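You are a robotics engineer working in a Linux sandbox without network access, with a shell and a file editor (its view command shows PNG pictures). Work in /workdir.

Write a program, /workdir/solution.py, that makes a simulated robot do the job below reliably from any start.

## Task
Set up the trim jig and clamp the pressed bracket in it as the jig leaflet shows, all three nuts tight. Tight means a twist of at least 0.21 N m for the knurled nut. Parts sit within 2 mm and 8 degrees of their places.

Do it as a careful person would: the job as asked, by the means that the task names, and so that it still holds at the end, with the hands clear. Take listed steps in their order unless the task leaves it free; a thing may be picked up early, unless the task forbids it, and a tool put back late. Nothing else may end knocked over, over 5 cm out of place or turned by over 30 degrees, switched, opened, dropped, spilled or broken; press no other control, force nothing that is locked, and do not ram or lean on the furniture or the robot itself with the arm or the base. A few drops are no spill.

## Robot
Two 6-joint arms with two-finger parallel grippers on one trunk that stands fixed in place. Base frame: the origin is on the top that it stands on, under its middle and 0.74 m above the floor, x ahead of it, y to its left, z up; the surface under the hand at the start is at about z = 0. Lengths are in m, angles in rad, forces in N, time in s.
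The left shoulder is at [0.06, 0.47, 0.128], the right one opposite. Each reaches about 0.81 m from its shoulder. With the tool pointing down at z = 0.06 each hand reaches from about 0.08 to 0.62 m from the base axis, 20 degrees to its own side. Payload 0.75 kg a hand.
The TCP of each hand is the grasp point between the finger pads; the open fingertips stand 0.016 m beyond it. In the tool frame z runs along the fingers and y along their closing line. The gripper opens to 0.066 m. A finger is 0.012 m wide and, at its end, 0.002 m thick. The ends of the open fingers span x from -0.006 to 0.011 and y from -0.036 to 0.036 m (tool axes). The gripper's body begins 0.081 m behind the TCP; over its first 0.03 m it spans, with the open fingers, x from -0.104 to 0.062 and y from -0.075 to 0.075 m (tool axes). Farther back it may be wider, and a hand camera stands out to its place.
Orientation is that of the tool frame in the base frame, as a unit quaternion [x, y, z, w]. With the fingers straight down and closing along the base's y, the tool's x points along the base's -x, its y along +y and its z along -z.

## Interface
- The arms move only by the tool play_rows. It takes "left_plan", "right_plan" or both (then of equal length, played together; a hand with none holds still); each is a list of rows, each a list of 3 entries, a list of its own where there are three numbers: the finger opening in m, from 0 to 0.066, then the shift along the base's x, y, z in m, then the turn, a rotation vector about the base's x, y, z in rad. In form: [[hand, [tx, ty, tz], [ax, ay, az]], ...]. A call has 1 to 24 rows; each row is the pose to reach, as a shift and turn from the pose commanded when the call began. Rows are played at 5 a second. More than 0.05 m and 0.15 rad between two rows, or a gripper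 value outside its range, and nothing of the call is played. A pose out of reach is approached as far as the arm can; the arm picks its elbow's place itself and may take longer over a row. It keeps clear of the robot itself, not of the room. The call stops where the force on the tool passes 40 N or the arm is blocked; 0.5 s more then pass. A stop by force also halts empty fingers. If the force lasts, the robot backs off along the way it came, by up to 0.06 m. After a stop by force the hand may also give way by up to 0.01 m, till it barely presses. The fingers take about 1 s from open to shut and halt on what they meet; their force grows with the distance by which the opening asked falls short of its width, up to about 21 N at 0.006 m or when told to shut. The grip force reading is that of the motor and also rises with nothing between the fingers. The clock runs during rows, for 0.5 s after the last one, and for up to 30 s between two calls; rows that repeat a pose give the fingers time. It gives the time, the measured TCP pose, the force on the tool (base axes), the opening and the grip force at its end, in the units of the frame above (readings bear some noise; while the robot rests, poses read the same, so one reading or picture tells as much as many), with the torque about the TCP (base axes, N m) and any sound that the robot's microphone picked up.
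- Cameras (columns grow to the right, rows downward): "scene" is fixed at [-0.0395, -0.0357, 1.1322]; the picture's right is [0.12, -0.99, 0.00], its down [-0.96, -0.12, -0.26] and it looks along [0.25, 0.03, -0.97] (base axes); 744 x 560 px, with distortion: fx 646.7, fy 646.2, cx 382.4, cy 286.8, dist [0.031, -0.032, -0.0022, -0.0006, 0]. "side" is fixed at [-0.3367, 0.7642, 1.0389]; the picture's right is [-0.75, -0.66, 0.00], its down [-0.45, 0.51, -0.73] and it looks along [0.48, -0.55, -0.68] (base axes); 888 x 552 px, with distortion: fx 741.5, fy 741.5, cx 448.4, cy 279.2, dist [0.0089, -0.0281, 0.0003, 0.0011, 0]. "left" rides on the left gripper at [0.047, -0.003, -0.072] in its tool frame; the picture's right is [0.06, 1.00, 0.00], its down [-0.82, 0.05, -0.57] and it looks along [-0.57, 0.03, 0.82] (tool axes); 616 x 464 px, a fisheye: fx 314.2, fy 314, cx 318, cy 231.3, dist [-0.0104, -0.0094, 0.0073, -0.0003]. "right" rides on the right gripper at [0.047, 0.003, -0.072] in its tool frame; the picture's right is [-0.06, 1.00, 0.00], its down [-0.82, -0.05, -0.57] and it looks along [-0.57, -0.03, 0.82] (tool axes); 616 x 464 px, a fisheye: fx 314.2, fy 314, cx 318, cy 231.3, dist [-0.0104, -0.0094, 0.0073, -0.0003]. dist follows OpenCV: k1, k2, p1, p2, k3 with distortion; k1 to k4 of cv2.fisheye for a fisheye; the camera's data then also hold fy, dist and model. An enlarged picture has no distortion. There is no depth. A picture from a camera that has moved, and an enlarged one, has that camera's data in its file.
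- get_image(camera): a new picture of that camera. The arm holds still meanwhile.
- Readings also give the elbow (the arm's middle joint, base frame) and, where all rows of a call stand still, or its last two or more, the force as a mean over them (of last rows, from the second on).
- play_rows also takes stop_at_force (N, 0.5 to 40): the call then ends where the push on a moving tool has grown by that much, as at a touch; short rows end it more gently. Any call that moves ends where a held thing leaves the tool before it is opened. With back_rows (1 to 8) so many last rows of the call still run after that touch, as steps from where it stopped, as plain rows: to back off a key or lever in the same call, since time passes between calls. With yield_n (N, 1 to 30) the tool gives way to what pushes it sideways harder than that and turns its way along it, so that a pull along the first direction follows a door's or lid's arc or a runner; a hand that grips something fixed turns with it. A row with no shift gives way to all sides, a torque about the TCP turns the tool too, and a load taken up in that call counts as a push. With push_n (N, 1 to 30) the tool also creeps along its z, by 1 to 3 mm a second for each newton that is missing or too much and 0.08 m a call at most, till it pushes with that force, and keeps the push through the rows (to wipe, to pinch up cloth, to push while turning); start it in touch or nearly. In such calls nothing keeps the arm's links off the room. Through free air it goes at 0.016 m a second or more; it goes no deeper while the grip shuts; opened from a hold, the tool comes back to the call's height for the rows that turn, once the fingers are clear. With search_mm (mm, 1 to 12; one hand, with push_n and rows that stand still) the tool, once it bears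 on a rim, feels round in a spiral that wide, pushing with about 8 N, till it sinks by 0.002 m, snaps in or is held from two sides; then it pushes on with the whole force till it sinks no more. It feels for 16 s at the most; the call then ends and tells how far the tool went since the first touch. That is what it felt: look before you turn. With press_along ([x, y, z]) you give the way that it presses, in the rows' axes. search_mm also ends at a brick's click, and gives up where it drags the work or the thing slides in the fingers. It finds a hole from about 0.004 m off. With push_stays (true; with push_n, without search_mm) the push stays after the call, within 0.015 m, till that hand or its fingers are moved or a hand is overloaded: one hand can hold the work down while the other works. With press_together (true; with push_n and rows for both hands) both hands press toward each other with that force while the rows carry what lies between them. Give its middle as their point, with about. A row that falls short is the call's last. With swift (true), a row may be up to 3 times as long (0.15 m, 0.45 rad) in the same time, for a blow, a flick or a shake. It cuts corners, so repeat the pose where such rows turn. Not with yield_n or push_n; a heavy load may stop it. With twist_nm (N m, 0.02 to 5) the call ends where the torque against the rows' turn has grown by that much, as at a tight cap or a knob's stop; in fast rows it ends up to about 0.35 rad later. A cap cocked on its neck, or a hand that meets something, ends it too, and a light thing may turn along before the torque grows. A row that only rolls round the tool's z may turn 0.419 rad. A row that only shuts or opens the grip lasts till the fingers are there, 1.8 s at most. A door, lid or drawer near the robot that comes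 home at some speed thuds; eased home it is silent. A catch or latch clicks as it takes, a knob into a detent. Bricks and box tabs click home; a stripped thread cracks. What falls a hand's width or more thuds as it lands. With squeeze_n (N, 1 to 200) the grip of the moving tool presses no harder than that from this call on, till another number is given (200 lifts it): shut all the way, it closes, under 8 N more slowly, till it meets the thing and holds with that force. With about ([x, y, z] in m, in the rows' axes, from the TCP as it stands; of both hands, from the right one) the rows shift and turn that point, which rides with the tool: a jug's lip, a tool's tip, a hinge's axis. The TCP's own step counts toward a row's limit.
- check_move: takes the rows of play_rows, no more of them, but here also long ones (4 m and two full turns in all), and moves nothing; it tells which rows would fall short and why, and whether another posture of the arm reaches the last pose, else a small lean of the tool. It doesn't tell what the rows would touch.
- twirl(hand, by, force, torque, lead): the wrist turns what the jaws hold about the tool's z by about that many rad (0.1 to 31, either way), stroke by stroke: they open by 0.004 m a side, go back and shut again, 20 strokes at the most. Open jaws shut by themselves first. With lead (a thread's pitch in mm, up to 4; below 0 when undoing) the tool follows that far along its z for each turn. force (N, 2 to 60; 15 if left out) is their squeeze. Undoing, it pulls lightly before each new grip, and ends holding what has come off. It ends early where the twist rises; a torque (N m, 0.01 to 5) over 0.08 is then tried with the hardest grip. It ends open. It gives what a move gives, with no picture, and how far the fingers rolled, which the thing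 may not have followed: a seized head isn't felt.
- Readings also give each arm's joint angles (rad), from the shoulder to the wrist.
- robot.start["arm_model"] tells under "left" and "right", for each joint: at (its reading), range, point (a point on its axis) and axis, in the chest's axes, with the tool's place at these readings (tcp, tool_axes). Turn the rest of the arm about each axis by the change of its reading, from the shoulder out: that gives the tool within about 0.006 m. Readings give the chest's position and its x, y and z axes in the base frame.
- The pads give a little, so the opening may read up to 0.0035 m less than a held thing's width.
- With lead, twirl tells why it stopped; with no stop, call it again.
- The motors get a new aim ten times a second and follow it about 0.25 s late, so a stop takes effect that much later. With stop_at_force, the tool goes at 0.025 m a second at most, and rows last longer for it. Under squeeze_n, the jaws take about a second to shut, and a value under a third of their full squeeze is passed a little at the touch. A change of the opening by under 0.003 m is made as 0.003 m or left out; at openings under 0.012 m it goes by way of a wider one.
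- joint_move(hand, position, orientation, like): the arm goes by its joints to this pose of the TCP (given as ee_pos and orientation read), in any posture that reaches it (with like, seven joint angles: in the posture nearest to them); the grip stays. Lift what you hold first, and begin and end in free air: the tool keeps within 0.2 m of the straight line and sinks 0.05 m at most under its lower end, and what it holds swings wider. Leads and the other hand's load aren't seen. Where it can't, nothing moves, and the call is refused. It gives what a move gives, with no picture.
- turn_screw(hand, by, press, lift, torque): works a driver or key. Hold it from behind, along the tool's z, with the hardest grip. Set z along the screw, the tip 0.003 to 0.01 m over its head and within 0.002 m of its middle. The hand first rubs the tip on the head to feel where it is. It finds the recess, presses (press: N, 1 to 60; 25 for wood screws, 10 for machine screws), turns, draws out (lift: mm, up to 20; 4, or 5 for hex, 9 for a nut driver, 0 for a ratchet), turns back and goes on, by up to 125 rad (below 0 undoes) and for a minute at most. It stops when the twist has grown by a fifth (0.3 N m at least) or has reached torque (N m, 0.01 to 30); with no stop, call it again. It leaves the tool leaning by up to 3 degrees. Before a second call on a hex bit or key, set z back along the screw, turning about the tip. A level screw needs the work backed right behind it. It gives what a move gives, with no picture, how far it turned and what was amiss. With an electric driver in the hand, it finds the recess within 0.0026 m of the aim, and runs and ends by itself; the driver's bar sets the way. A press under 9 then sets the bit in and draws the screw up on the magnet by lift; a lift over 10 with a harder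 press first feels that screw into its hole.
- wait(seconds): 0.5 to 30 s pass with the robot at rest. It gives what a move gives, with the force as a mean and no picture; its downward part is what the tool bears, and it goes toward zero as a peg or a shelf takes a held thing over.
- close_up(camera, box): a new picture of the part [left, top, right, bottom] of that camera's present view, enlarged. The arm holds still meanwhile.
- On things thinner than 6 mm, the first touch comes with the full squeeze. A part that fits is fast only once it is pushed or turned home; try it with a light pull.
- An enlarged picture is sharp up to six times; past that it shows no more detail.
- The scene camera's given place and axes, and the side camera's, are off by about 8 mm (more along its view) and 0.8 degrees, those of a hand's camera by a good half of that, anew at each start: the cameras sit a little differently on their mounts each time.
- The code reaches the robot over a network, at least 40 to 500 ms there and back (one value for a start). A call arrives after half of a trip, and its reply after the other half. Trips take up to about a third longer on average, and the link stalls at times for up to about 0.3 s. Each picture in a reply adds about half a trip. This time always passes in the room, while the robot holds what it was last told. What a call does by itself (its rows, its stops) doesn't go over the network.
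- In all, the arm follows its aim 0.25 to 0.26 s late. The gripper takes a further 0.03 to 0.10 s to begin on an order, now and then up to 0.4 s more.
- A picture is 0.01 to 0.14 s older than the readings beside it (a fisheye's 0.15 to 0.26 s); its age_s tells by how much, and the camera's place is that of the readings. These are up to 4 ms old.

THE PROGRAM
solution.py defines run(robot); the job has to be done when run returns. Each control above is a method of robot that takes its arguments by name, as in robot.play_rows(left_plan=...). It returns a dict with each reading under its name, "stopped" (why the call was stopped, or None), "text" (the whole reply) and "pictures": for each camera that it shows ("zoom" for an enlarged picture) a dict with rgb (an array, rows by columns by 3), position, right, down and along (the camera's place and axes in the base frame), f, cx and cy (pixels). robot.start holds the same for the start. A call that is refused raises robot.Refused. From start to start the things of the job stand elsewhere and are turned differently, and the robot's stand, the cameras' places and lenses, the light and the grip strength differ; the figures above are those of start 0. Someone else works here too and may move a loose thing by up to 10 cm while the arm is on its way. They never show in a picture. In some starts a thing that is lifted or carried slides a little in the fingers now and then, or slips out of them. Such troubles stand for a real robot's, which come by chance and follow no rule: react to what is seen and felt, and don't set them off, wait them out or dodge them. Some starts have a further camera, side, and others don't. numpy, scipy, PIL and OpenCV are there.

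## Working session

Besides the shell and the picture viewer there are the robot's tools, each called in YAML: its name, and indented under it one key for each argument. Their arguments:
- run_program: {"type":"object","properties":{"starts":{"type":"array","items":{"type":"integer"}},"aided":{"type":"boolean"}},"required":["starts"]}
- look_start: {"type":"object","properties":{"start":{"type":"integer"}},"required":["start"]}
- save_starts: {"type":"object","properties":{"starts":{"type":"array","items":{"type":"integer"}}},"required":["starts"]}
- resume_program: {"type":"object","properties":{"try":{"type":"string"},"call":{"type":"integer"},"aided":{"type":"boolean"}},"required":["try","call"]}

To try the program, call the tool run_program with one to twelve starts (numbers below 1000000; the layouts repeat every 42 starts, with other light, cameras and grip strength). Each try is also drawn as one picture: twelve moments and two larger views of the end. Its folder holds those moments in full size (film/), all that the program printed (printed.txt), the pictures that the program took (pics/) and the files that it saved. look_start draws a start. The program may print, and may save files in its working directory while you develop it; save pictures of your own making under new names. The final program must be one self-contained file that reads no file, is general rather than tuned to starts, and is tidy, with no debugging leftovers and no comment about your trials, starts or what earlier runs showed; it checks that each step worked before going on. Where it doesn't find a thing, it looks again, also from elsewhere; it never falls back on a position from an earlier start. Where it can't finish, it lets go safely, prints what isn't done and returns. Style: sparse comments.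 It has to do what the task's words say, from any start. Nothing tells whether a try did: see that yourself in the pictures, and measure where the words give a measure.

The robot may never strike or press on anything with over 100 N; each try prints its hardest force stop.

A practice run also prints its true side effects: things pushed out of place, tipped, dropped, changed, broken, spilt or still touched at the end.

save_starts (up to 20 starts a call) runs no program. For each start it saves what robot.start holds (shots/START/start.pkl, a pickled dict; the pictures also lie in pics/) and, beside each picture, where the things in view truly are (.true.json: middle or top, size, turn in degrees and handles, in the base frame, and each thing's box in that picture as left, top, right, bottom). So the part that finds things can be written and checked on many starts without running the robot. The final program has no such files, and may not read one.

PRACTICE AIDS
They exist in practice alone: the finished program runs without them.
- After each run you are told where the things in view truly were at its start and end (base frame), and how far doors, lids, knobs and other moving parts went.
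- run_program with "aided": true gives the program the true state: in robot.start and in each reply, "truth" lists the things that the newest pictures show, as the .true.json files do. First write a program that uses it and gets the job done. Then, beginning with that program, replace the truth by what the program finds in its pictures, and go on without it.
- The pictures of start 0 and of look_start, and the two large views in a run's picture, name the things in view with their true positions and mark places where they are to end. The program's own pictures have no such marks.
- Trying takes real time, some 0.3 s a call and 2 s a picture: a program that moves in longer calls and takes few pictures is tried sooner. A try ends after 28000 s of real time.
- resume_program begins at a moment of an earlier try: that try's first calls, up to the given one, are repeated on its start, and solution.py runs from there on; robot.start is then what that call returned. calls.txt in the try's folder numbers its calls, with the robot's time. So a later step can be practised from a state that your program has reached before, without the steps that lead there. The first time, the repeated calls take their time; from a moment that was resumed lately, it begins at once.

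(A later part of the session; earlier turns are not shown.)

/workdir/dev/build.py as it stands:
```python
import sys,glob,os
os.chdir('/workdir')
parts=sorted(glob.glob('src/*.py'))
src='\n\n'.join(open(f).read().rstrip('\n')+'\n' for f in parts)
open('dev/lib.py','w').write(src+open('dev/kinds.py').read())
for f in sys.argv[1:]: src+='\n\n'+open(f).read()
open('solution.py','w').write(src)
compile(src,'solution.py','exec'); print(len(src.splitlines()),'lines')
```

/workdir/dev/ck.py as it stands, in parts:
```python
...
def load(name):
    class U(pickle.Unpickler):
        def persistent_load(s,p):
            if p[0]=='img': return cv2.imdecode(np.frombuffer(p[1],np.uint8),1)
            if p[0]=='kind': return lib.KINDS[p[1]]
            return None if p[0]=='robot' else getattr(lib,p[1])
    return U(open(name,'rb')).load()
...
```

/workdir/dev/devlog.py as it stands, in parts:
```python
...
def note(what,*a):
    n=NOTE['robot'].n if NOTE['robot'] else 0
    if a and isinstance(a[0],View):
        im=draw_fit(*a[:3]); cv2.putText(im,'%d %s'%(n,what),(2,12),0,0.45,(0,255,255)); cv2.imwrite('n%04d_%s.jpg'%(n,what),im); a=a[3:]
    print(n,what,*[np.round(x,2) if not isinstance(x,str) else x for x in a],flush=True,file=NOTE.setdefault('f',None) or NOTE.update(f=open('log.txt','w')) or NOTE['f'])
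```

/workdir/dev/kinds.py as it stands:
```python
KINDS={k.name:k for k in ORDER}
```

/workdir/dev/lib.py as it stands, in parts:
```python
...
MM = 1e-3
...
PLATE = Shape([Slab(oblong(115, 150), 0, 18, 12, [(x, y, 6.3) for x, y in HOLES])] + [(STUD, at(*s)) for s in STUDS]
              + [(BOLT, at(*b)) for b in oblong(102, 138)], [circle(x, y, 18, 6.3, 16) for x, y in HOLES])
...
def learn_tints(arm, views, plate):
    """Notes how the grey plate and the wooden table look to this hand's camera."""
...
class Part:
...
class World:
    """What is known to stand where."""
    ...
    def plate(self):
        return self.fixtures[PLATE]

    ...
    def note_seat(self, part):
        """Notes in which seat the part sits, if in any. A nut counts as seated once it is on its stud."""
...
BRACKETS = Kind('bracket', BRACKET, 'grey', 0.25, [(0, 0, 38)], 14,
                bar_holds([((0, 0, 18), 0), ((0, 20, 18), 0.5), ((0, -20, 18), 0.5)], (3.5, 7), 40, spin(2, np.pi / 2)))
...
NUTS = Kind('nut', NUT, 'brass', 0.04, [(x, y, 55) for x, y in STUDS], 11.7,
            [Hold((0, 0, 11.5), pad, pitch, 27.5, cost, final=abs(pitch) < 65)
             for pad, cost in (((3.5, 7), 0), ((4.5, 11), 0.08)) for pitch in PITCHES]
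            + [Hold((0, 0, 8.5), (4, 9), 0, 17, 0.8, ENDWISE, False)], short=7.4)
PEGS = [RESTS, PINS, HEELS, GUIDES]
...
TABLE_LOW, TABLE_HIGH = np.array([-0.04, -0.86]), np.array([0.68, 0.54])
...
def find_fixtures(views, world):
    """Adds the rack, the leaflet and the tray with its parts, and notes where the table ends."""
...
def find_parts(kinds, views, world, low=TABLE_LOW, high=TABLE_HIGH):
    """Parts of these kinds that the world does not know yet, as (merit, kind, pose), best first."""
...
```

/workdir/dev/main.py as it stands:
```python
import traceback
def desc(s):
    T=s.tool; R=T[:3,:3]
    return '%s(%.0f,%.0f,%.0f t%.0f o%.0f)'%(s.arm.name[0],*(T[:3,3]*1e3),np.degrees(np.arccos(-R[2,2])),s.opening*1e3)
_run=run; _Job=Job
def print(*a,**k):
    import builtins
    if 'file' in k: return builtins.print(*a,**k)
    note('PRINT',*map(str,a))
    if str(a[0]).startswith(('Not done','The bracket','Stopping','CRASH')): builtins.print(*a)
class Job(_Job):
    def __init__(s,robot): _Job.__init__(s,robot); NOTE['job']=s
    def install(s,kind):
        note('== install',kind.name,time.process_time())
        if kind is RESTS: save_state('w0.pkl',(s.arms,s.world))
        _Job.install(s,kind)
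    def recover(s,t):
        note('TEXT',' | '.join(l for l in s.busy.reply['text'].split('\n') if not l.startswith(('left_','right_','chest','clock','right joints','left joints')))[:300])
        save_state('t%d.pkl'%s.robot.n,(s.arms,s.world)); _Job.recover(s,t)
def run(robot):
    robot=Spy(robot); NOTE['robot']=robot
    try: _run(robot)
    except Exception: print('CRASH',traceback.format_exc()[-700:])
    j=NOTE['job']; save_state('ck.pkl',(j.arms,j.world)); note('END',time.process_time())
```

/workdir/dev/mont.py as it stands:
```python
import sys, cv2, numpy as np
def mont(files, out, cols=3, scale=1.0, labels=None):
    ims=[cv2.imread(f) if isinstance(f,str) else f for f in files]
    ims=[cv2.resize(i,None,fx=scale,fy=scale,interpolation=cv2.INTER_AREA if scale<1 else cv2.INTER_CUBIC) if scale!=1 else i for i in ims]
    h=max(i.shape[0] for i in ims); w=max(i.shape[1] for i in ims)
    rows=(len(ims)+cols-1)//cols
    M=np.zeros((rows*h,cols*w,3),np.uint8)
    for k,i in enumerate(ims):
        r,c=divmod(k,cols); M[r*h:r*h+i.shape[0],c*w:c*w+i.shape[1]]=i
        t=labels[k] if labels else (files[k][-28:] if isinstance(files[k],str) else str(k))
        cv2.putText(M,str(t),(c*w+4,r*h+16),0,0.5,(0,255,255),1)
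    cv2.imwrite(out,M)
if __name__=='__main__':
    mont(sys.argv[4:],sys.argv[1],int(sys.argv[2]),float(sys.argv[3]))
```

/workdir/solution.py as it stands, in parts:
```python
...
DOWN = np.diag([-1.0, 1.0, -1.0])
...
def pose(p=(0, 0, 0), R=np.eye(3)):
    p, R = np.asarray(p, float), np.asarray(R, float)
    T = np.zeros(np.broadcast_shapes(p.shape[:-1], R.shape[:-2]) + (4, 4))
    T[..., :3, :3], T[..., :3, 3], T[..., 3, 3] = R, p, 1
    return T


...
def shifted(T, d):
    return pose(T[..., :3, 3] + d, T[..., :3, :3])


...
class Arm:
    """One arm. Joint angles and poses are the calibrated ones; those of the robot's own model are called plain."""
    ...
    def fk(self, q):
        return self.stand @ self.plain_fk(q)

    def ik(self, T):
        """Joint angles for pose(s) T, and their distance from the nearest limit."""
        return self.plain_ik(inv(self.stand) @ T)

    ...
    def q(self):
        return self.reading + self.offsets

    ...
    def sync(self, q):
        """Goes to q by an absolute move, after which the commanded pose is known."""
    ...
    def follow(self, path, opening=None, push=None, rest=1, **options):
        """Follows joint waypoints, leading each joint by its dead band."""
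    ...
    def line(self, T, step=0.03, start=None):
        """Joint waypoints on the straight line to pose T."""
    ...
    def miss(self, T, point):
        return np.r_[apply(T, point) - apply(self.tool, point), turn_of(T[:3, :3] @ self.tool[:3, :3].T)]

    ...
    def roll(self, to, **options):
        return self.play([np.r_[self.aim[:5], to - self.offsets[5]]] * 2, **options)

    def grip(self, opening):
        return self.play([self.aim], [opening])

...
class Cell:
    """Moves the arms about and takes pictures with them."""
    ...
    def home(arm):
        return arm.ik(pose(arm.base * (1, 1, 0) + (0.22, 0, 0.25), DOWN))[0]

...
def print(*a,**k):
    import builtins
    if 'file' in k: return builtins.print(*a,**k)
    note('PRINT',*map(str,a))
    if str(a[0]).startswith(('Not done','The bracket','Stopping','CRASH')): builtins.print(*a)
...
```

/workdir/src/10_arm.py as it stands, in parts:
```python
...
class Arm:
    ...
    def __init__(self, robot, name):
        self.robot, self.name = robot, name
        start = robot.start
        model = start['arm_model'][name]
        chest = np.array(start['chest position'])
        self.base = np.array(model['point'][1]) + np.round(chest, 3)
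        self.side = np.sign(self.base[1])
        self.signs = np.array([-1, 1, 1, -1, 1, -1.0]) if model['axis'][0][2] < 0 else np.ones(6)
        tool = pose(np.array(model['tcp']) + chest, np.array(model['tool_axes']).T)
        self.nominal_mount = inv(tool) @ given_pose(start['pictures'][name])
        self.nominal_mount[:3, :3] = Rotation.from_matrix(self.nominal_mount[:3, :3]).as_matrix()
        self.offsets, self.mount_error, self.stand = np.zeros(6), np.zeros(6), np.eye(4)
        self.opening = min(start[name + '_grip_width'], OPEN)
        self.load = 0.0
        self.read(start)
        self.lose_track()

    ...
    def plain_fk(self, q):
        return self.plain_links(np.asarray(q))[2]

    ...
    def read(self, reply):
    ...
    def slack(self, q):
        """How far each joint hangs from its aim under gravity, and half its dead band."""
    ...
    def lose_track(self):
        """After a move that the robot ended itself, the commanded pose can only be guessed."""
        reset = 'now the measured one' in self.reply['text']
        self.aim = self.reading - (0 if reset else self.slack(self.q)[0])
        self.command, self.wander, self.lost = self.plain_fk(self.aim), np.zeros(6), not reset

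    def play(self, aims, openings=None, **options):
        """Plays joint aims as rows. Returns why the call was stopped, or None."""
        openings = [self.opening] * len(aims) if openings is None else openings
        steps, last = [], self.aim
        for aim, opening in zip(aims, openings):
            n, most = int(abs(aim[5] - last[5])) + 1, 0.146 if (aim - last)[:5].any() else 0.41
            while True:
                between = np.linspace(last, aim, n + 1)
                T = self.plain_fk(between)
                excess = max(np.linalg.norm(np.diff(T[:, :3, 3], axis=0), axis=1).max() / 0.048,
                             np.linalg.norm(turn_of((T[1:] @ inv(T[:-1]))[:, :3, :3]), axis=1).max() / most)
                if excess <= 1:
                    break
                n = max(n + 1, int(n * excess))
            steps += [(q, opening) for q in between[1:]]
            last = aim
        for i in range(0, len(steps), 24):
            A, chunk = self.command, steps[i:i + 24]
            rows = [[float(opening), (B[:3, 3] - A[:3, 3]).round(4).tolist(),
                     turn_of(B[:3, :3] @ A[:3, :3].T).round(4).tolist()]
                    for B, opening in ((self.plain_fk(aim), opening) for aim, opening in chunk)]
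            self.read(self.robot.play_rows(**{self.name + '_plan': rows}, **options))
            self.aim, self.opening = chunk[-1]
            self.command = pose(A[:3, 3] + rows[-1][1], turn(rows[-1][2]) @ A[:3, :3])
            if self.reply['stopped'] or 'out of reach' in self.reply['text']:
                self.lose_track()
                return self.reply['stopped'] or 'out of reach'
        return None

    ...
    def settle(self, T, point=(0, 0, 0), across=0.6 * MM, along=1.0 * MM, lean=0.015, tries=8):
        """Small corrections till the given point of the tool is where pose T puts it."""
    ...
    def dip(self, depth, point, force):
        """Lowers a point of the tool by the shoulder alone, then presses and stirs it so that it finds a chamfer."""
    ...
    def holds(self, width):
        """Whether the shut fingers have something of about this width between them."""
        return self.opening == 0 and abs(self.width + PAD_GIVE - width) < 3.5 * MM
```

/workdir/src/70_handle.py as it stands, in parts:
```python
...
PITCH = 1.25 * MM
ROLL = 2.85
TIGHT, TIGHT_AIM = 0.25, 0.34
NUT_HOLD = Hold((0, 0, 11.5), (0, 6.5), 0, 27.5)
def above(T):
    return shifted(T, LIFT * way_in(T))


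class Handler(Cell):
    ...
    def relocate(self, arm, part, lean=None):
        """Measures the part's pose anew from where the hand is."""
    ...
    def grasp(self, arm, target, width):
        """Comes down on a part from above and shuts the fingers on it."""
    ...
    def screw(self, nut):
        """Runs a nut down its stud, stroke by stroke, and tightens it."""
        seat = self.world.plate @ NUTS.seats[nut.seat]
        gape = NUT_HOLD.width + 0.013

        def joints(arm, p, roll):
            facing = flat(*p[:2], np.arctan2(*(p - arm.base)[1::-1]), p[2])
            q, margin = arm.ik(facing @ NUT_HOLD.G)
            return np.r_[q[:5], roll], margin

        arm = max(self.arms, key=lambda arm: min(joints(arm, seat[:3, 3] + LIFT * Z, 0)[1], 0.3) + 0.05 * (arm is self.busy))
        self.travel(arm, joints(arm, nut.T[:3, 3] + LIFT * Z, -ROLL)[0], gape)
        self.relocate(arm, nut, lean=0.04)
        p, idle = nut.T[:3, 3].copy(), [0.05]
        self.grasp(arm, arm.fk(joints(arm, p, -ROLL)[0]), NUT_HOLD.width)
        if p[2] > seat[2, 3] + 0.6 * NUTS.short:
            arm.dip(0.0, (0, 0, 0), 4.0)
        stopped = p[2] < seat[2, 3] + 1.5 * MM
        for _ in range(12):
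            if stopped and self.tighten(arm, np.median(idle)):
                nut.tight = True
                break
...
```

```bash
cd /workdir; sed -n '/install bracket/,$p' runs/033_start1/log.txt | cut -c1-170
```

```text
255 == install bracket 57.1
255 -- bracket r(410,-510,25 t0 o55) r(334,-47,63 t0 o55)
258 relocate 0.05 [-0.39  1.26 -0.01] 0.0
258 PRINT Recovering: the bracket is not where it should be.
258 TROUBLE the bracket is not where it should be 
258 TEXT 
268 find bracket 1.3 [ 474.17 -543.38   14.59] 0.0
268 -- bracket r(477,-542,25 t0 o55) r(334,-54,63 t0 o55)
270 relocate 0.7 [0.09 0.47 0.42] 0.09
271 landed [-0.28 -1.17 -0.69  4.69 -4.21 -1.51] None
272 gripped [-0.21 -1.41  0.16  3.59 -0.97 -2.28] 38.9
275 held 0.49 [-0.31  0.48 -0.48] [-0.04 -0.07 -0.18]
275 fixture 0.67 [ 0.37 -0.27  0.74]
276 settled [ 0.56  1.02 -0.41 -4.84 -1.35 -0.93]
277 entered [  1.61   2.93   9.17  21.05 -16.54  -2.79]
278 pushed [ 0.02 -0.47  0.02  4.59  2.55 -3.79]
281 relocate 0.7 [-0.09  0.65  0.61] 0.23
281 == install strap 61.62
281 -- strap r(423,-277,33 t0 o39) r(261,-147,58 t0 o39)
284 relocate 0.74 [-0.31 -0.18  0.58] 0.03
285 landed [ 0.81  1.6  -0.99  3.15 -1.42 -1.51] None
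287 gripped [-0.02  0.14  0.62 -7.93 -0.14 -0.45] 23.3
290 held 0.72 [-0.09  0.54 -0.32] [-0.22  0.91  0.07]
290 fixture 0.59 [-0.73 -0.14 -0.17]
291 settled [-0.95  0.83 -1.61 -0.83  1.9  -3.07]
292 entered [ -0.58   1.64   5.3   20.87 -11.88  -2.85]
293 pushed [-0.34  1.09 -0.38  1.05 -0.62  2.04]
296 relocate 0.83 [-0.13 -0.54  0.47] 0.33
296 -- strap r(416,-322,33 t0 o39) r(261,45,58 t0 o39)
298 relocate 0.73 [-0.25 -0.24  0.75] 0.05
299 landed [-0.73 -1.38 -1.18  3.77 -4.16 -0.5 ] None
301 gripped [-0.11  0.02  0.52  3.59 -3.97  0.33] 23.3
304 held 0.66 [-0.9   0.28  1.55] [ 0.12 -0.37 -0.58]
304 fixture 0.59 [-0.98 -0.76 -0.27]
306 settled [ 0.63  1.1  -0.48 -0.42  0.22 -1.32]
307 entered [  0.25   0.45  10.2   14.81 -10.1   -1.26]
308 pushed [-0.29 -0.    0.63 -1.49  1.83  2.61]
311 relocate 0.74 [-0.1  -1.15  0.29] 1.86
311 -- strap r(408,-368,33 t0 o39) r(408,-51,58 t0 o39)
313 relocate 0.73 [-0.15 -0.26  0.51] 0.04
314 landed [-0.21 -0.85 -1.24 -1.42  0.78 -3.22] None
315 gripped [-0.09 -1.09 -1.    5.65  2.85 -4.33] 23.3
319 held 0.68 [0.14 0.52 1.81] [ 0.07 -0.88  0.08]
319 fixture 0.84 [0.32 0.22 0.26]
321 settled [-0.37 -0.51  0.04  0.26  1.54  1.36]
322 entered [ 0.15  0.41 10.34 16.37 -9.59  2.98]
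323 pushed [ 0.1   0.43 -0.78 -7.1   1.53  0.89]
326 relocate 0.66 [ 0.31 -0.25  0.74] 0.34
326 == install washer 62.61
326 -- washer r(339,-355,32 t0 o39) r(275,-148,71 t0 o39)
328 relocate 0.69 [0.34 0.3  0.52] 0.01
329 landed [ 0.06  0.78 -1.35  0.81  4.8  -3.45] None
330 gripped [ 1.25 -0.53 -0.73 -5.84 -1.13 -3.34] 21.5
333 held 0.67 [-0.1   0.42 -0.38] [ 0.14  0.13 -0.  ]
333 fixture 0.47 [ 0.63  0.13 -0.1 ]
335 settled [ 0.44  0.12  0.98  1.07 -2.51  1.89]
336 entered [  0.62   0.76   7.26  18.91 -10.63   3.21]
337 pushed [ 0.27 -0.35  0.88 -0.62 -1.47  1.77]
340 relocate 0.81 [0.14 0.41 0.23] 0.22
340 -- washer r(347,-310,32 t0 o39) r(273,41,71 t0 o39)
342 relocate 0.72 [0.37 0.62 0.46] 0.0
343 landed [ 0.09 -1.89 -1.34 -1.57  0.79 -0.55] None
346 gripped [ 0.15  0.29  0.7  -2.24 -5.35  1.17] 21.8
349 held 0.56 [-0.35  0.49 -0.45] [ 0.01 -0.2   0.  ]
349 fixture 0.67 [ 0.42 -0.28  0.48]
351 settled [-0.06 -1.13 -0.85 -3.19 -3.35  2.84]
352 entered [ 0.03  0.13 12.14 21.66 -8.11  2.35]
353 pushed [ 0.37  0.12  1.17 -0.27  0.92  2.25]
356 relocate 0.83 [ 0.17 -0.4   0.3 ] 0.07
356 -- washer r(354,-265,32 t0 o39) r(399,-46,71 t0 o39)
358 relocate 0.73 [0.25 0.53 0.27] 0.0
359 landed [-0.09  0.72 -2.23  3.44  1.26 -1.56] None
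361 gripped [ 0.92 -0.27  1.4  -1.84 -3.76 -1.1 ] 21.8
364 held 0.63 [-0.32  0.51 -0.14] [0.03 0.15 0.  ]
364 fixture 0.64 [0.07 0.46 0.45]
365 settled [ 0.56  0.05 -1.75 -4.02 -5.15  1.64]
366 entered [  0.68   1.1    7.12   9.21 -16.28   0.98]
367 pushed [ 0.21  0.97 -0.36  2.45  3.37 -0.16]
370 relocate 0.77 [0.   0.22 0.45] 0.14
370 == install nut 68.59
370 -- nut r(191,-94,23 t0 o42) r(403,-51,85 t0 o42)
372 relocate 0.67 [ 0.06 -0.05  0.86] 0.01
373 landed [-0.1  -0.31 -1.99 -4.25 -0.37  3.03] None
375 gripped [ 0.22  0.29  0.21 -0.33 -1.83 -4.13] 27.0
378 held 0.71 [-0.08  0.48  0.19] [ 0.34 -0.01  0.  ]
378 fixture 0.65 [0.62 0.26 0.21]
381 settled [ 0.08 -0.05  0.51 -1.22 -2.84  1.5 ]
382 entered [  0.39  -0.02   4.03   7.07 -10.98   1.64]
383 pushed [ 0.28 -0.01 -0.46 -3.32  7.46  1.15]
386 relocate 0.75 [0.38 0.26 0.94] 0.25
389 relocate 0.72 [ 0.21 -0.37  0.73] 0.3
390 landed [-0.14  1.23 -0.69 -0.06 -0.11 -0.43] None
391 gripped [ 0.87  0.4   1.64 -3.15 -1.15 -1.47] 27.0
393 stroke 2.84 0.08 [ 0.21  0.81  3.11  2.84 -4.31  1.43] None
398 stroke 2.84 0.07 [-0.25 -0.9  -0.14  6.7  -8.02  0.26] None
404 stroke 2.84 0.06 [ -0.48  -0.92  -0.63  10.8  -11.23   0.5 ] None
410 stroke 2.84 0.05 [  0.28   0.97   1.47  17.51 -20.45   3.02] None
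415 stroke 2.84 0.05 [ -0.64  -0.91   1.96   8.19 -17.77   4.01] None
419 stroke 2.84 0.02 [ -0.28  -0.71   0.78   9.92 -16.99   2.92] None
424 stroke 0.93 -0.28 [ -0.06  -0.31  -0.27  13.75 -14.7    1.04] stopped in row 11 (right hand): the torque grew by the amount asked; the commanded pose is now the measu
434 relocate 0.77 [-0.03 -0.06  0.08] 0.38
436 relocate 0.74 [ 0.44 -0.33  0.11] 0.29
437 landed [ -2.35  -2.03 -17.92   3.23  -5.32 -17.29] None
437 PRINT Recovering: the hand does not get to the part.
437 TROUBLE the hand does not get to the part 
437 TEXT 
441 relocate 0.77 [-0.2   0.08  0.34] 0.24
442 landed [-2.21 -0.43 -0.45  0.57 -4.12 -3.06] None
445 gripped [  0.41   0.35   1.39   9.48 -11.31  -2.94] 25.9
449 tighten [0.   0.25 0.31 0.35 0.42]
452 relocate 0.81 [-0.18 -0.15 -0.36] 0.05
452 -- nut r(177,-258,23 t0 o42) r(275,-147,85 t0 o42)
454 relocate 0.88 [-0.27  0.04  0.72] 0.01
455 landed [-0.89 -0.23 -2.53 -0.17  5.72 -6.72] None
457 gripped [-0.05  0.51  0.47  6.81 -0.55  0.44] 26.6
460 held 0.72 [0.33 0.48 0.23] [0.25 0.3  0.  ]
460 fixture 0.51 [ 0.43  0.2  -0.18]
462 settled [ 1.08 -0.67  0.74  0.77  0.18 -0.17]
463 entered [ 0.2   0.2   3.71 16.18 -4.43 -1.9 ]
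464 pushed [ 0.03  0.02 -0.51 -1.36  5.22 -4.96]
467 relocate 0.74 [0.15 0.3  0.69] 0.27
470 relocate 0.77 [ 0.24 -0.46  0.38] 0.3
471 landed [-1.21  0.74 -2.38 -6.25  4.27  1.41] None
474 gripped [-0.51 -0.66 -0.78  0.87 -2.41  1.55] 25.9
476 stroke 2.84 0.02 [-0.12 -0.74  0.79  2.98 -5.06  1.81] None
480 stroke 2.84 0.01 [-0.09 -0.34  2.58  7.91 -8.1   2.17] None
484 stroke 2.84 0.04 [  0.17  -0.01   2.21  12.2  -10.1    1.37] None
488 stroke 2.84 0.03 [  0.04   0.12   2.14  12.81 -13.38   4.27] None
492 stroke 2.84 -0.01 [  0.3    0.78   2.    16.46 -12.54   1.92] None
496 stroke 2.84 0.01 [  0.28   0.42   1.1   15.94 -13.67   2.69] None
500 stroke 1.06 -0.13 [ 0.01 -0.27  0.39 15.42 -9.6  -0.85] stopped in row 12 (right hand): the torque grew by the amount asked; the commanded pose is now the measured on
514 tighten [0.   0.03 0.15 0.25 0.29 0.33 0.36 0.42]
517 relocate 0.85 [-0.09  0.06  0.19] 0.21
517 -- nut r(465,-172,26 t12 o42) r(260,48,79 t40 o42)
519 relocate 0.69 [ 0.2  -0.1   0.92] 0.85
520 landed [ -0.33  -1.34 -10.76  -1.11   1.15 -12.1 ] None
520 PRINT Recovering: the hand does not get to the part.
520 TROUBLE the hand does not get to the part 
520 TEXT 
522 -- nut r(470,-172,27 t10 o42) r(263,45,83 t62 o42)
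525 relocate 0.65 [-0.02  0.53  0.07] 0.38
526 landed [ 0.68 -0.31 -0.15 -1.9  -3.12  1.13] None
527 gripped [ 0.73 -0.38  0.17 -2.26 -2.8   0.83] 27.0
530 held 0.82 [-0.45  0.41  0.85] [ 0.12 -0.51 -0.23]
530 fixture 0.63 [0.24 0.19 0.15]
532 settled [-0.28 -0.96 -0.36  1.68 -0.4  -1.94]
533 entered [-0.11  0.01  4.21 11.2   1.    1.18]
534 pushed [ -0.06   0.03  -0.22   7.75   2.79 -12.44]
537 relocate 0.71 [-0.13  0.1   0.49] 0.1
540 relocate 0.83 [ 0.14 -0.17  0.54] 0.62
541 landed [-1.77  0.12 -2.99  2.4   4.44 -4.91] None
545 gripped [ 0.18 -0.64  0.52 -0.4  -7.98 -5.19] 26.6
547 stroke 2.84 0.05 [ 0.19 -0.38  2.08  0.31 -4.21 -2.91] None
553 stroke 2.84 0.03 [-1.26  1.47 -0.06 -8.65 -1.15  1.06] None
559 stroke 2.84 0.03 [ -0.47   0.57   0.25 -16.8   -3.22   2.99] None
564 stroke 2.84 0.05 [  0.04  -0.02   1.56 -15.63  -7.78   0.07] None
569 stroke 2.84 0.02 [ -0.81   0.95   1.75 -10.59  -2.27   1.37] None
573 stroke 2.84 -0.01 [ -0.69   0.66   1.04 -12.64  -4.18   0.73] None
577 stroke 1.39 -0.15 [ -0.57  -0.42   0.38 -17.91  -5.61   0.74] stopped in row 12 (left hand): the torque grew by the amount asked; the commanded pose is now the measur
589 tighten [0.   0.18 0.26 0.3  0.39 0.39]
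592 relocate 0.86 [-0.2   0.39  0.19] 0.08
593 PRINT The bracket is clamped and all three nuts are tight.
593 END 73.04
```

View /workdir/runs/033_start1/film.png

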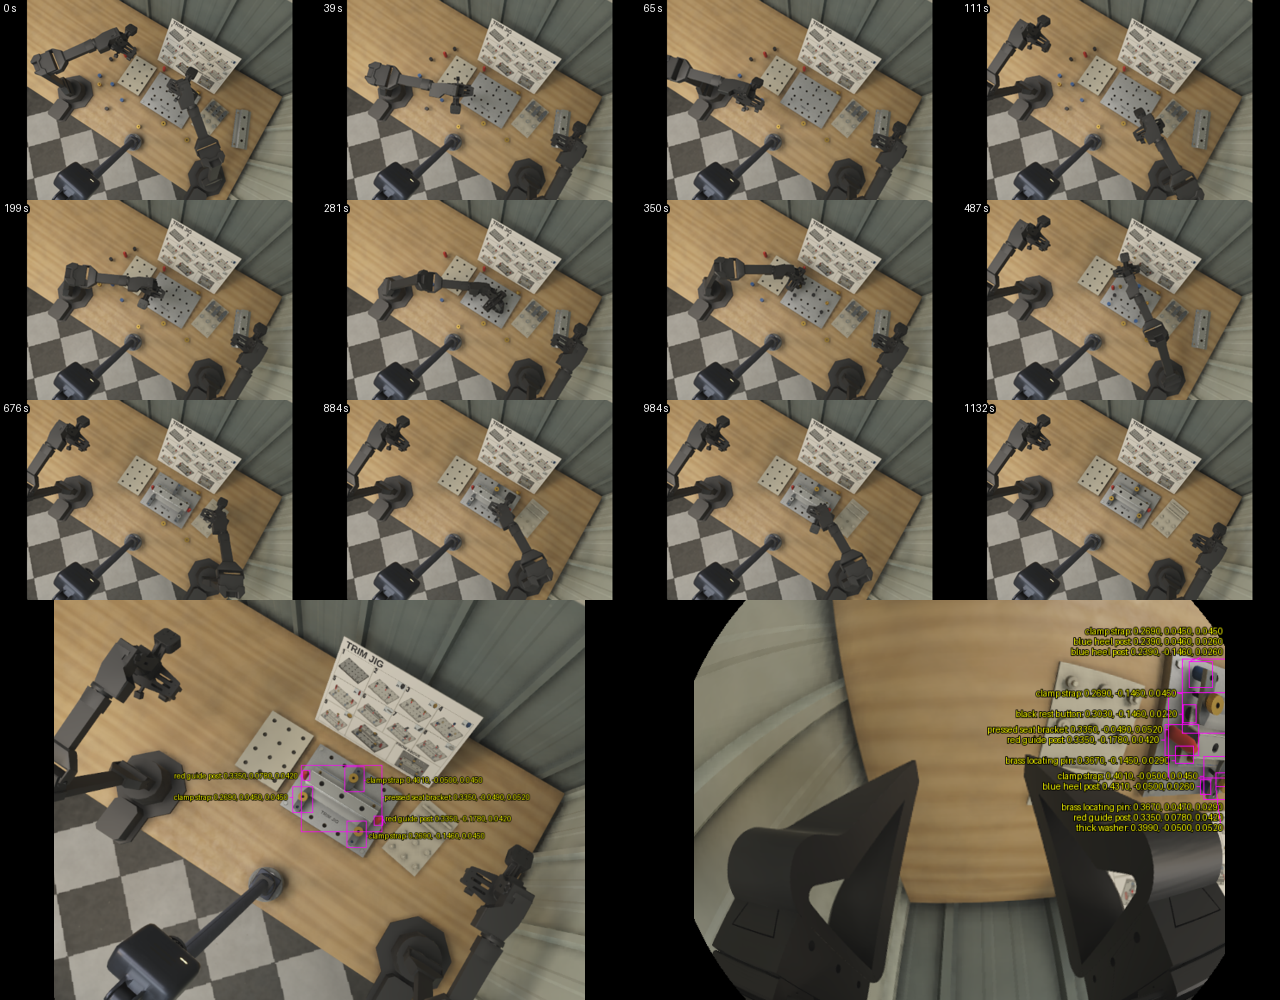

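```bash
cd /workdir && sed -n '423,440p' runs/033_start1/calls.txt | cut -c1-260; grep -n "^424 " runs/033_start1/log.txt; ls runs/033_start1 | head -20 | tr '\n' ' '; du -sh runs; df -h /workdir | tail -1
```

```text
423 826.8 s play_rows
424 829.5 s play_rows
425 830.5 s play_rows
426 833.3 s play_rows
427 834.3 s play_rows
428 835.3 s play_rows
429 836.3 s play_rows
430 837.3 s play_rows
431 838.7 s play_rows
432 840.4 s play_rows
433 842.4 s play_rows
434 842.5 s close_up
435 844.5 s play_rows
436 844.6 s close_up
437 846.2 s play_rows
438 847.6 s play_rows
439 848.7 s joint_move
440 850.5 s play_rows
219:424 stroke 0.93 -0.28 [ -0.06  -0.31  -0.27  13.75 -14.7    1.04] stopped in row 11 (right hand): the torque grew by the amount asked; the commanded pose is now the measured one
calls.txt ck.pkl film film.png log.txt n0090_relocate.jpg n0097_fixture.jpg n0097_held.jpg n0104_relocate.jpg n0107_relocate.jpg n0113_fixture.jpg n0113_held.jpg n0124_relocate.jpg n0127_relocate.jpg n0132_fixture.jpg n0132_held.jpg n0142_relocate.jpg n0146_relocate.jpg n0152_fixture.jpg n0152_held.jpg 965M	runs
/dev/vda        252G  3.0G   79G   4% /
```

```bash
cd /workdir && cp solution.py /tmp/sol_v1.py && cat > dev/x8.py <<'E'
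def run(robot):
    arm=Arm(robot,'right'); arm.sync(Cell.home(arm))
    T=pose((0.35,-0.1,0.15),DOWN); q=arm.ik(T)[0]; q[5]=-2.8; T=arm.fk(q)
    arm.follow([q],rest=4)
    def show(w): print(w,((arm.reading-arm.aim)*1e3).round(0),(arm.miss(T,(0,0,0))[:3]*1e3).round(1),(arm.wander*1e3).round(0))
    def cycle():
        arm.follow(arm.line(shifted(T,0.04*Z)),rest=2); show('up')
        arm.follow(arm.line(T),rest=2); show('down')
    cycle(); arm.grip(0.0)
    st=arm.roll(2.8,twist_nm=0.02); print(st); show('stop')
    arm.grip(0.04); show('open'); arm.roll(-2.8); show('back')
    cycle(); cycle()
    arm.sync(q); cycle()
    st=arm.roll(2.8,twist_nm=1); print(st); show('nostop'); arm.roll(-2.8); show('back'); cycle()
E
python3 dev/build.py dev/devlog.py dev/x8.py
```

```text
2098 lines
```

run_program:
  starts: [1]

```text
start 1: the program ran to its end; ended at 44 s after 20 calls; force stops 0; side effects: none; picture: runs/034_start1/film.png
truly, at the start (base frame, m): black rest button middle [0.079, 0.245, 0.016], turned 57.0 degrees; black rest button middle [0.351, 0.403, 0.016], turned -81.0 degrees; black rest button middle [0.489, 0.317, 0.016], turned 169.0 degrees; brass locating pin middle [0.091, 0.024, 0.023], turned -134.0 degrees; brass locating pin middle [0.179, 0.368, 0.023], turned -147.0 degrees; red guide post middle [0.421, 0.34, 0.036], turned 57.0 degrees; red guide post middle [0.475, 0.085, 0.036], turned 115.0 degrees; blue heel post middle [0.172, 0.197, 0.02], turned 61.0 degrees; blue heel post middle [0.225, 0.398, 0.02], turned -175.0 degrees; blue heel post middle [0.222, 0.302, 0.02], turned 36.0 degrees; pressed seat bracket middle [0.414, -0.508, 0.015], turned 22.0 degrees; clamp strap middle [0.431, -0.277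, 0.02], turned -99.0 degrees; thick washer middle [0.35, -0.264, 0.017], turned -99.0 degrees; clamp strap middle [0.424, -0.322, 0.02], turned -99.0 degrees; thick washer middle [0.343, -0.309, 0.017], turned -99.0 degrees; clamp strap middle [0.416, -0.368, 0.02], turned -99.0 degrees
truly, at the end (base frame, m): black rest button middle [0.079, 0.245, 0.016], turned 57.0 degrees; black rest button middle [0.351, 0.403, 0.016], turned -81.0 degrees; black rest button middle [0.489, 0.317, 0.016], turned 169.0 degrees; brass locating pin middle [0.091, 0.024, 0.023], turned -134.0 degrees; brass locating pin middle [0.179, 0.368, 0.023], turned -147.0 degrees; red guide post middle [0.421, 0.34, 0.036], turned 57.0 degrees; red guide post middle [0.475, 0.085, 0.036], turned 115.0 degrees; blue heel post middle [0.172, 0.197, 0.02], turned 61.0 degrees; blue heel post middle [0.225, 0.398, 0.02], turned -175.0 degrees; blue heel post middle [0.222, 0.302, 0.02], turned 36.0 degrees; pressed seat bracket middle [0.414, -0.508, 0.015], turned 22.0 degrees; clamp strap middle [0.431, -0.277, 0.02], turned -99.0 degrees; thick washer middle [0.35, -0.264, 0.017], turned -99.0 degrees; clamp strap middle [0.424, -0.322, 0.02], turned -99.0 degrees; thick washer middle [0.343, -0.309, 0.017], turned -99.0 degrees; clamp strap middle [0.416, -0.368, 0.02], turned -99.0 degrees
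up [ 0. 39. 24.  2. -8. -5.] [  1.1   0.8 -40.6] [ 0. -4.  9.  0. -6. -1.]
down [ 1. -1. 11.  2. -7. -5.] [-0.1 -0.1  1. ] [ 0. -4. 11. -1. -8. -2.]
None
stop [ 1.  7.  8.  1.  2. -7.] [0.2 0.9 4.1] [ 0. -4. 11. -1. -8. -2.]
open [ 1.  8.  8.  2. -4. -2.] [-0.1 -0.1  4.4] [ 0. -4. 11. -1. -8. -2.]
back [ 1.  9.  6. -1. -0.  6.] [-0.6  0.5  4.4] [ 0. -4. 11. -1. -8. -2.]
up [ 0. 37. 20. -1. -7. -3.] [  0.2  -0.2 -42.8] [ 0. -6.  8.  0. -6. -4.]
down [ 1.  3. -4.  4.  5. -8.] [-0.6 -0.8 -0.1] [ 0. -2.  1.  0. -3. -5.]
up [ 1. 38. 20. -1. -6.  3.] [  0.7   1.2 -40.3] [ 0. -5.  5.  0. -3.  1.]
down [ 0.  5. -2. -0.  5.  5.] [-0.1 -0.6  1.4] [ 0. -0.  1.  1. -1.  1.]
up [ 0. 42. 15.  0. -3.  0.] [  0.3   0.4 -40.7] [ 0. -2.  1.  0.  0.  0.]
down [ 0. -2.  5.  0. -1.  0.] [ 0.1  0.4 -0.1] [ 0. -5.  5.  0. -2.  0.]
None
nostop [-0. 10.  5.  2. -3. -7.] [ 0.1 -0.2  5.7] [ 0. -5.  5.  0. -2.  0.]
back [ 0. 10.  7.  1.  0.  2.] [0.6 0.7 6.3] [ 0. -5.  5.  0. -2.  0.]
up [ 0. 41. 15. -2. -2.  1.] [ -0.4   0.2 -40.1] [ 0. -3.  3.  0. -1. -2.]
down [ 1.  3. -3.  1.  5. -6.] [ 0.3 -0.8  0.6] [ 0. -1.  0.  2.  0. -2.]
```

```bash
cd /workdir && python3 - <<'E'
s=open('src/10_arm.py').read()
old=s[s.index("        reset = 'now the measured one'"):s.index("    def play(self")]
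s=s.replace(old,"""        self.aim = self.reading - self.slack(self.q)[0]
        self.command, self.wander, self.lost = self.plain_fk(self.aim), np.zeros(6), True

""")
s=s.replace("        self.load = 0.0\n        self.read(start)","        self.load, self.drags = 0.0, [0.05]\n        self.read(start)")
open('src/10_arm.py','w').write(s)
s=open('src/70_handle.py').read()
old=s[s.index("        p, idle = nut.T"):]
new='''        p = nut.T[:3, 3].copy()
        self.grasp(arm, arm.fk(joints(arm, p, -ROLL)[0]), NUT_HOLD.width)
        if p[2] > seat[2, 3] + 0.6 * NUTS.short:
            arm.dip(0.0, (0, 0, 0), 4.0)
        tight = p[2] < seat[2, 3] + 1.5 * MM and self.tighten(arm)
        for _ in range(0 if tight else 9):
            start = arm.q[5]
            stopped = arm.roll(ROLL, twist_nm=0.12)
            note('stroke', arm.q[5], arm.torque[2], arm.miss(arm.fk(joints(arm, p, arm.q[5])[0]), (0, 0, 0)) / MM, str(stopped)[:20])
            p[2] = max(p[2] - (arm.q[5] - start) * PITCH / (2 * np.pi), seat[2, 3])
            if stopped:
                break
            arm.drags.append(arm.torque[2])
            arm.grip(gape)
            arm.roll(-ROLL)
            arm.settle(arm.fk(joints(arm, p, -ROLL)[0]), across=1.2 * MM, along=2 * MM, lean=0.035, tries=4)
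            arm.grip(0.0)
            if not arm.holds(NUT_HOLD.width):
                break
        arm.grip(gape)
        note('opened', arm.miss(arm.fk(joints(arm, p, arm.q[5])[0]), (0, 0, 0)) / MM)
        arm.follow(arm.line(above(arm.tool)), rest=4)
        note('lifted', arm.miss(arm.fk(joints(arm, p, arm.q[5])[0]), (0, 0, 0)) / MM)
        if arm.lost:
            arm.sync(arm.q)
        nut.T = pose(p)
        self.relocate(arm, nut, lean=0.04)
        nut.tight = tight and nut.T[2, 3] < seat[2, 3] + 2 * MM
        self.world.note_seat(nut)

    @staticmethod
    def tighten(arm):
        """Turns the held nut on in small steps. Returns whether it resists as a tight one does."""
        start, twists = arm.q[5], [0.0]
        for step in np.arange(0.06, 0.9, 0.08):
            arm.roll(start + step)
            twists.append(arm.torque[2] - np.median(arm.drags))
            if min(twists[-2:]) > TIGHT_AIM or (step > 0.4 and max(twists) < 0.08):
                break
        note('tighten', np.array(twists))
        return sorted(twists)[-2] > TIGHT
'''
s=s.replace(old,new).replace('"""Runs a nut down its stud, stroke by stroke, and tightens it."""','"""Runs a nut down its stud, stroke by stroke, or tightens one that is down."""')
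open('src/70_handle.py','w').write(s)
E
python3 dev/build.py dev/devlog.py dev/main.py
cat > dev/sum.sh <<'E'
#!/bin/bash
# summary of runs
for d in "$@"; do echo "## $d calls $(wc -l < $d/calls.txt) $(grep END $d/log.txt)"; grep -E "PRINT|replanned|tighten" $d/log.txt | cut -c1-140 | head -${N:-14}; done
E
chmod +x dev/sum.sh
```

```text
2110 lines
```

run_program:
  starts: [0,2,3,5,8,19,24,31]

```text
start 0: the simulator could not run this start; take another

start 2: the simulator could not run this start; take another

start 3: the simulator could not run this start; take another

start 5: the simulator could not run this start; take another

start 8: the program ran to its end; ended at 1481 s after 678 calls; force stops 0; side effects: none; picture: runs/035_start8/film.png
truly, at the start (base frame, m): black rest button middle [0.31, 0.411, 0.016], turned 89.0 degrees; black rest button middle [0.242, 0.178, 0.023], turned -169.0 degrees; black rest button middle [0.536, 0.325, 0.016], turned 151.0 degrees; brass locating pin middle [0.29, 0.31, 0.023], turned 51.0 degrees; brass locating pin middle [0.479, 0.096, 0.015], turned 103.0 degrees; red guide post middle [0.092, 0.096, 0.036], turned 131.0 degrees; red guide post middle [0.181, 0.383, 0.036], turned -86.0 degrees; blue heel post middle [0.485, 0.221, 0.02], turned -75.0 degrees; blue heel post middle [0.501, 0.277, 0.02], turned -51.0 degrees; blue heel post middle [0.09, 0.032, 0.02], turned 81.0 degrees; pressed seat bracket middle [0.435, -0.497, 0.015], turned -118.0 degrees; clamp strap middle [0.411, -0.245, 0.02], turned -91.0 degrees; thick washer middle [0.329, -0.244, 0.017], turned -91.0 degrees; clamp strap middle [0.41, -0.291, 0.02], turned -91.0 degrees; thick washer middle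 [0.328, -0.29, 0.017], turned -91.0 degrees; clamp strap middle [0.409, -0.337, 0.02], turned -91.0 degrees
truly, at the end (base frame, m): black rest button middle [0.303, 0.046, 0.022], turned -93.0 degrees; black rest button middle [0.367, -0.05, 0.022], turned -169.0 degrees; black rest button middle [0.303, -0.146, 0.022], turned -179.0 degrees; brass locating pin middle [0.367, 0.046, 0.029], turned 78.0 degrees; brass locating pin middle [0.367, -0.146, 0.029], turned -43.0 degrees; red guide post middle [0.335, 0.078, 0.042], turned 130.0 degrees; red guide post middle [0.335, -0.178, 0.042], turned 20.0 degrees; blue heel post middle [0.431, -0.05, 0.026], turned -76.0 degrees; blue heel post middle [0.239, 0.046, 0.026], turned 113.0 degrees; blue heel post middle [0.239, -0.146, 0.026], turned -115.0 degrees; pressed seat bracket middle [0.335, -0.05, 0.052], turned -90.0 degrees; clamp strap middle [0.4, -0.05, 0.045], turned 90.0 degrees; thick washer middle [0.271, -0.146, 0.052], turned -67.0 degrees; clamp strap middle [0.269, 0.045, 0.045], turned -90.0 degrees; thick washer middle [0.399, -0.049, 0.052], turned -83.0 degrees; clamp strap middle [0.269, -0.146, 0.045], turned -90.0 degrees
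The bracket is clamped and all three nuts are tight.

start 19: the simulator could not run this start; take another

start 24: the simulator could not run this start; take another

start 31: the simulator could not run this start; take another
```

```bash
cd /workdir; ls -lt runs | head -5; dmesg 2>/dev/null | tail -12 | cut -c1-220; free -m; cat /sys/fs/cgroup/memory.events /sys/fs/cgroup/memory.peak 2>/dev/null; ps aux --sort=-rss | head -5 | cut -c1-200; dev/sum.sh runs/035_start8
```

```text
total 236
drwxr-xr-x 4 agent agent 4096 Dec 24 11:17 035_start8
drwxr-xr-x 4 agent agent 4096 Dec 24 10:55 035_start2
drwxr-xr-x 4 agent agent 4096 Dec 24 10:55 035_start5
drwxr-xr-x 4 agent agent 4096 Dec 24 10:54 035_start24
               total        used        free      shared  buff/cache   available
Mem:            3984         340        3666          13         199        3644
Swap:              0           0           0
USER       PID %CPU %MEM    VSZ   RSS TTY      STAT START   TIME COMMAND
root         1  0.4  0.3  65888 13596 ?        S<Ll 07:06   1:09 /process_api --firecracker-init --addr 0.0.0.0:2024 --max-ws-buffer-size 32768 --block-local-connections --log-vsock-port 5002 --contro
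agent    25590  0.0  0.1   7112  4228 ?        R    11:17   0:00 ps aux --sort=-rss
agent    25592  0.0  0.0   7696  3356 ?        S    11:17   0:00 cut -c1-200
## runs/035_start8 calls 678 678 END 200.5
106 PRINT Recovering: the rest button is not where it should be.
143 replanned l(360,-55,39 t20 o37)
155 replanned l(359,-58,39 t20 o37)
218 PRINT Recovering: the locating pin is not where it should be.
517 tighten [ 0.    0.2   0.29  0.34  0.36  0.28  0.22  0.16  0.09 -0.05  0.15  0.41]
592 tighten [0.   0.22 0.26 0.25 0.32 0.44 0.48]
602 PRINT Recovering: the nut is not where it should be.
673 tighten [0.   0.36 0.39]
678 PRINT The bracket is clamped and all three nuts are tight.
```

```bash
cd /workdir/dev && cat > a.py <<'E'
from ck import *
import resource,time,os,sys
def m(w): print(w,'rss',resource.getrusage(0).ru_maxrss//1024,'cpu %.1f wall %.1f'%(time.process_time(),time.time()-t0),flush=True)
t0=time.time(); m('import'); print(cv2.getNumThreads(),[ (k,v) for k,v in os.environ.items() if 'THREAD' in k])
c,views,sc,truth=load('../data/s2.pkl'); m('load %d'%len(views))
W=World(c.arms); W.fixtures[PLATE]=c.plate
for arm in c.arms: learn_tints(arm,[v for v in views if v.arm is arm],W.plate)
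m('tints'); find_fixtures(views,W); m('fixtures')
f=find_parts([BRACKETS],views,W,high=(TABLE_HIGH[0],W.plate[1,3]-0.15)); m('bracket')
W.parts.append(Part(*f[0][1:]))
f=find_parts(PEGS+[NUTS],views,W); m('round')
print([round(x[0],2) for x in f])
E
python3 a.py; ulimit -a | grep -E "mem|virt"
```

```text
import rss 122 cpu 1.7 wall 0.0
2 []
load 36 rss 161 cpu 2.0 wall 0.3
max locked memory           (kbytes, -l) 8192
max memory size             (kbytes, -m) unlimited
virtual memory              (kbytes, -v) unlimitedTraceback (most recent call last):
  File "/workdir/dev/a.py", line 6, in <module>
    W=World(c.arms); W.fixtures[PLATE]=c.plate
                                       ^^^^^^^
AttributeError: 'Cell' object has no attribute 'plate'
```

```bash
cd /workdir/dev && sed -i 's/W=World(c.arms); W.fixtures\[PLATE\]=c.plate/W=World(c.arms); W.fixtures[PLATE]=load("..\/data\/w2.pkl")[1].plate/' a.py && python3 a.py; echo; OPENBLAS_NUM_THREADS=1 OPENCV_FOR_THREADS_NUM=1 python3 a.py
```

```text
import rss 122 cpu 1.6 wall 0.0
2 []
load 36 rss 161 cpu 1.8 wall 0.2
tints rss 172 cpu 2.5 wall 1.0
fixtures rss 377 cpu 9.0 wall 7.5
bracket rss 414 cpu 19.2 wall 17.6
round rss 696 cpu 49.1 wall 47.9
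[np.float64(1.44), np.float64(1.44), np.float64(1.43), np.float64(1.43), np.float64(1.43), np.float64(1.42), np.float64(1.4), np.float64(1.37), np.float64(1.33), np.float64(1.29), np.float64(1.29), np.float64(1.25), np.float64(1.24), np.float64(0.96), np.float64(0.93), np.float64(0.86), np.float64(0.85), np.float64(0.83), np.float64(0.75)]

import rss 122 cpu 1.4 wall 0.0
1 [('OPENBLAS_NUM_THREADS', '1'), ('OPENCV_FOR_THREADS_NUM', '1')]
load 36 rss 161 cpu 1.6 wall 0.2
tints rss 172 cpu 2.3 wall 0.9
fixtures rss 377 cpu 8.8 wall 7.6
bracket rss 414 cpu 18.6 wall 17.5
round rss 696 cpu 49.2 wall 48.5
[np.float64(1.44), np.float64(1.44), np.float64(1.43), np.float64(1.43), np.float64(1.43), np.float64(1.42), np.float64(1.4), np.float64(1.37), np.float64(1.33), np.float64(1.29), np.float64(1.29), np.float64(1.25), np.float64(1.24), np.float64(0.96), np.float64(0.93), np.float64(0.86), np.float64(0.85), np.float64(0.83), np.float64(0.75)]
```

```bash
cd /workdir && grep -n "smooth()\|colour_map\|free_pixels\|sample(" src/*.py | cut -c1-170; cd dev; python3 -m cProfile -s tottime a.py 2>&1 | head -40 | cut -c1-150
```

```text
src/20_view.py:76:            image = self.smooth()[::3]
src/20_view.py:82:def sample(image, uv):
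src/20_view.py:97:    return sample(image, uv), view.inside(uv)
src/25_fit.py:52:        colour = sum(sample(view.smooth(), lines + k * length * along[:, None]) for k in (-1, 0, 1)) / 3
src/35_colour.py:13:def free_pixels(view):
src/35_colour.py:29:        seen = [sample(tones(v), v.project(P[ok])[None])[0] for v in views if (ok := visible(v, P, [])).any()]
src/35_colour.py:35:def colour_map(view, colour):
src/35_colour.py:56:        view.cache[colour] = ((2 * chance - 1) * free_pixels(view)).astype(np.float32)
src/45_find.py:22:        weight = (sample(free_pixels(view), uv) > 0.99) * view.inside(uv) * ramp(distance, 0.5, 0.3) * d[..., 2] ** 2 / distance ** 2
src/45_find.py:37:    stacks = {view: np.dstack([cv2.GaussianBlur(colour_map(view, c), (0, 0), 1.5) for c in colours]) for view in views}
src/45_find.py:41:        vote, weight = pooled(views, P, lambda view, uv: np.atleast_3d(sample(stacks[view], uv)))
src/45_find.py:86:        patch = sample(colour_map(view, kind.colour), view.project(P))
src/45_find.py:93:            scores[i] += sample(cv2.matchTemplate(patch.astype(np.float32), turned, cv2.TM_CCORR), places)[0]
src/45_find.py:102:        image = sample(view.smooth(), uv)
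src/45_find.py:214:    wood, weight = pooled(views, P, lambda view, uv: sample(colour_map(view, 'wood'), uv)[..., None])
import rss 125 cpu 1.8 wall 0.0
2 []
load 36 rss 165 cpu 2.0 wall 0.3
tints rss 175 cpu 2.7 wall 1.0
fixtures rss 380 cpu 9.5 wall 7.7
bracket rss 417 cpu 19.6 wall 17.9
round rss 699 cpu 53.9 wall 52.6
[np.float64(1.44), np.float64(1.44), np.float64(1.43), np.float64(1.43), np.float64(1.43), np.float64(1.42), np.float64(1.4), np.float64(1.37), np.flo
         9874113 function calls (9857272 primitive calls) in 54.125 seconds

   Ordered by: internal time

   ncalls  tottime  percall  cumtime  percall filename:lineno(function)
    32528   12.971    0.000   12.971    0.000 {matchTemplate}
   396859    8.742    0.000    8.742    0.000 {method 'reduce' of 'numpy.ufunc' objects}
     1032    5.199    0.005    5.199    0.005 {filter2D}
    25531    2.836    0.000    2.839    0.000 lib.py:540(project)
   178777    2.732    0.000    2.754    0.000 lib.py:72(apply)
    10567    1.851    0.000    6.633    0.001 lib.py:454(distance)
     2451    1.595    0.001   11.878    0.005 lib.py:639(visible)
    38690    1.473    0.000    1.473    0.000 {remap}
     5959    0.921    0.000    2.768    0.000 lib.py:565(inside)
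    86455    0.667    0.000    3.227    0.000 _linalg.py:2623(norm)
       17    0.620    0.036   10.356    0.609 lib.py:1159(pooled)
    41158    0.597    0.000    1.991    0.000 numeric.py:1556(cross)
     5137    0.559    0.000    2.080    0.000 lib.py:988(gaps)
     9856    0.548    0.000    0.548    0.000 {built-in method numpy._core._multiarray_umath.interp}
    32528    0.529    0.000    0.529    0.000 {warpAffine}
       33    0.523    0.016   17.808    0.540 lib.py:1220(silhouette_poses)
      426    0.521    0.001    0.521    0.001 {GaussianBlur}
   247359    0.493    0.000    0.769    0.000 numeric.py:1420(normalize_axis_tuple)
       23    0.432    0.019    0.854    0.037 lib.py:351(__init__)
      381    0.407    0.001    1.988    0.005 lib.py:877(colour_map)
   123657    0.337    0.000    1.258    0.000 numeric.py:1482(moveaxis)
      568    0.290    0.001    0.301    0.001 _shape_base_impl.py:676(dstack)
     1632    0.283    0.000   11.531    0.007 lib.py:659(__init__)
    16978    0.260    0.000    0.345    0.000 _index_tricks_impl.py:344(__getitem__)
    87079    0.259    0.000    0.649    0.000 lib.py:56(pose)
   120351    0.249    0.000    0.249    0.000 {method 'astype' of 'numpy.ndarray' objects}
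    10318    0.248    0.000    0.248    0.000 {built-in method scipy.ndimage._nd_image.geometric_transform}
```

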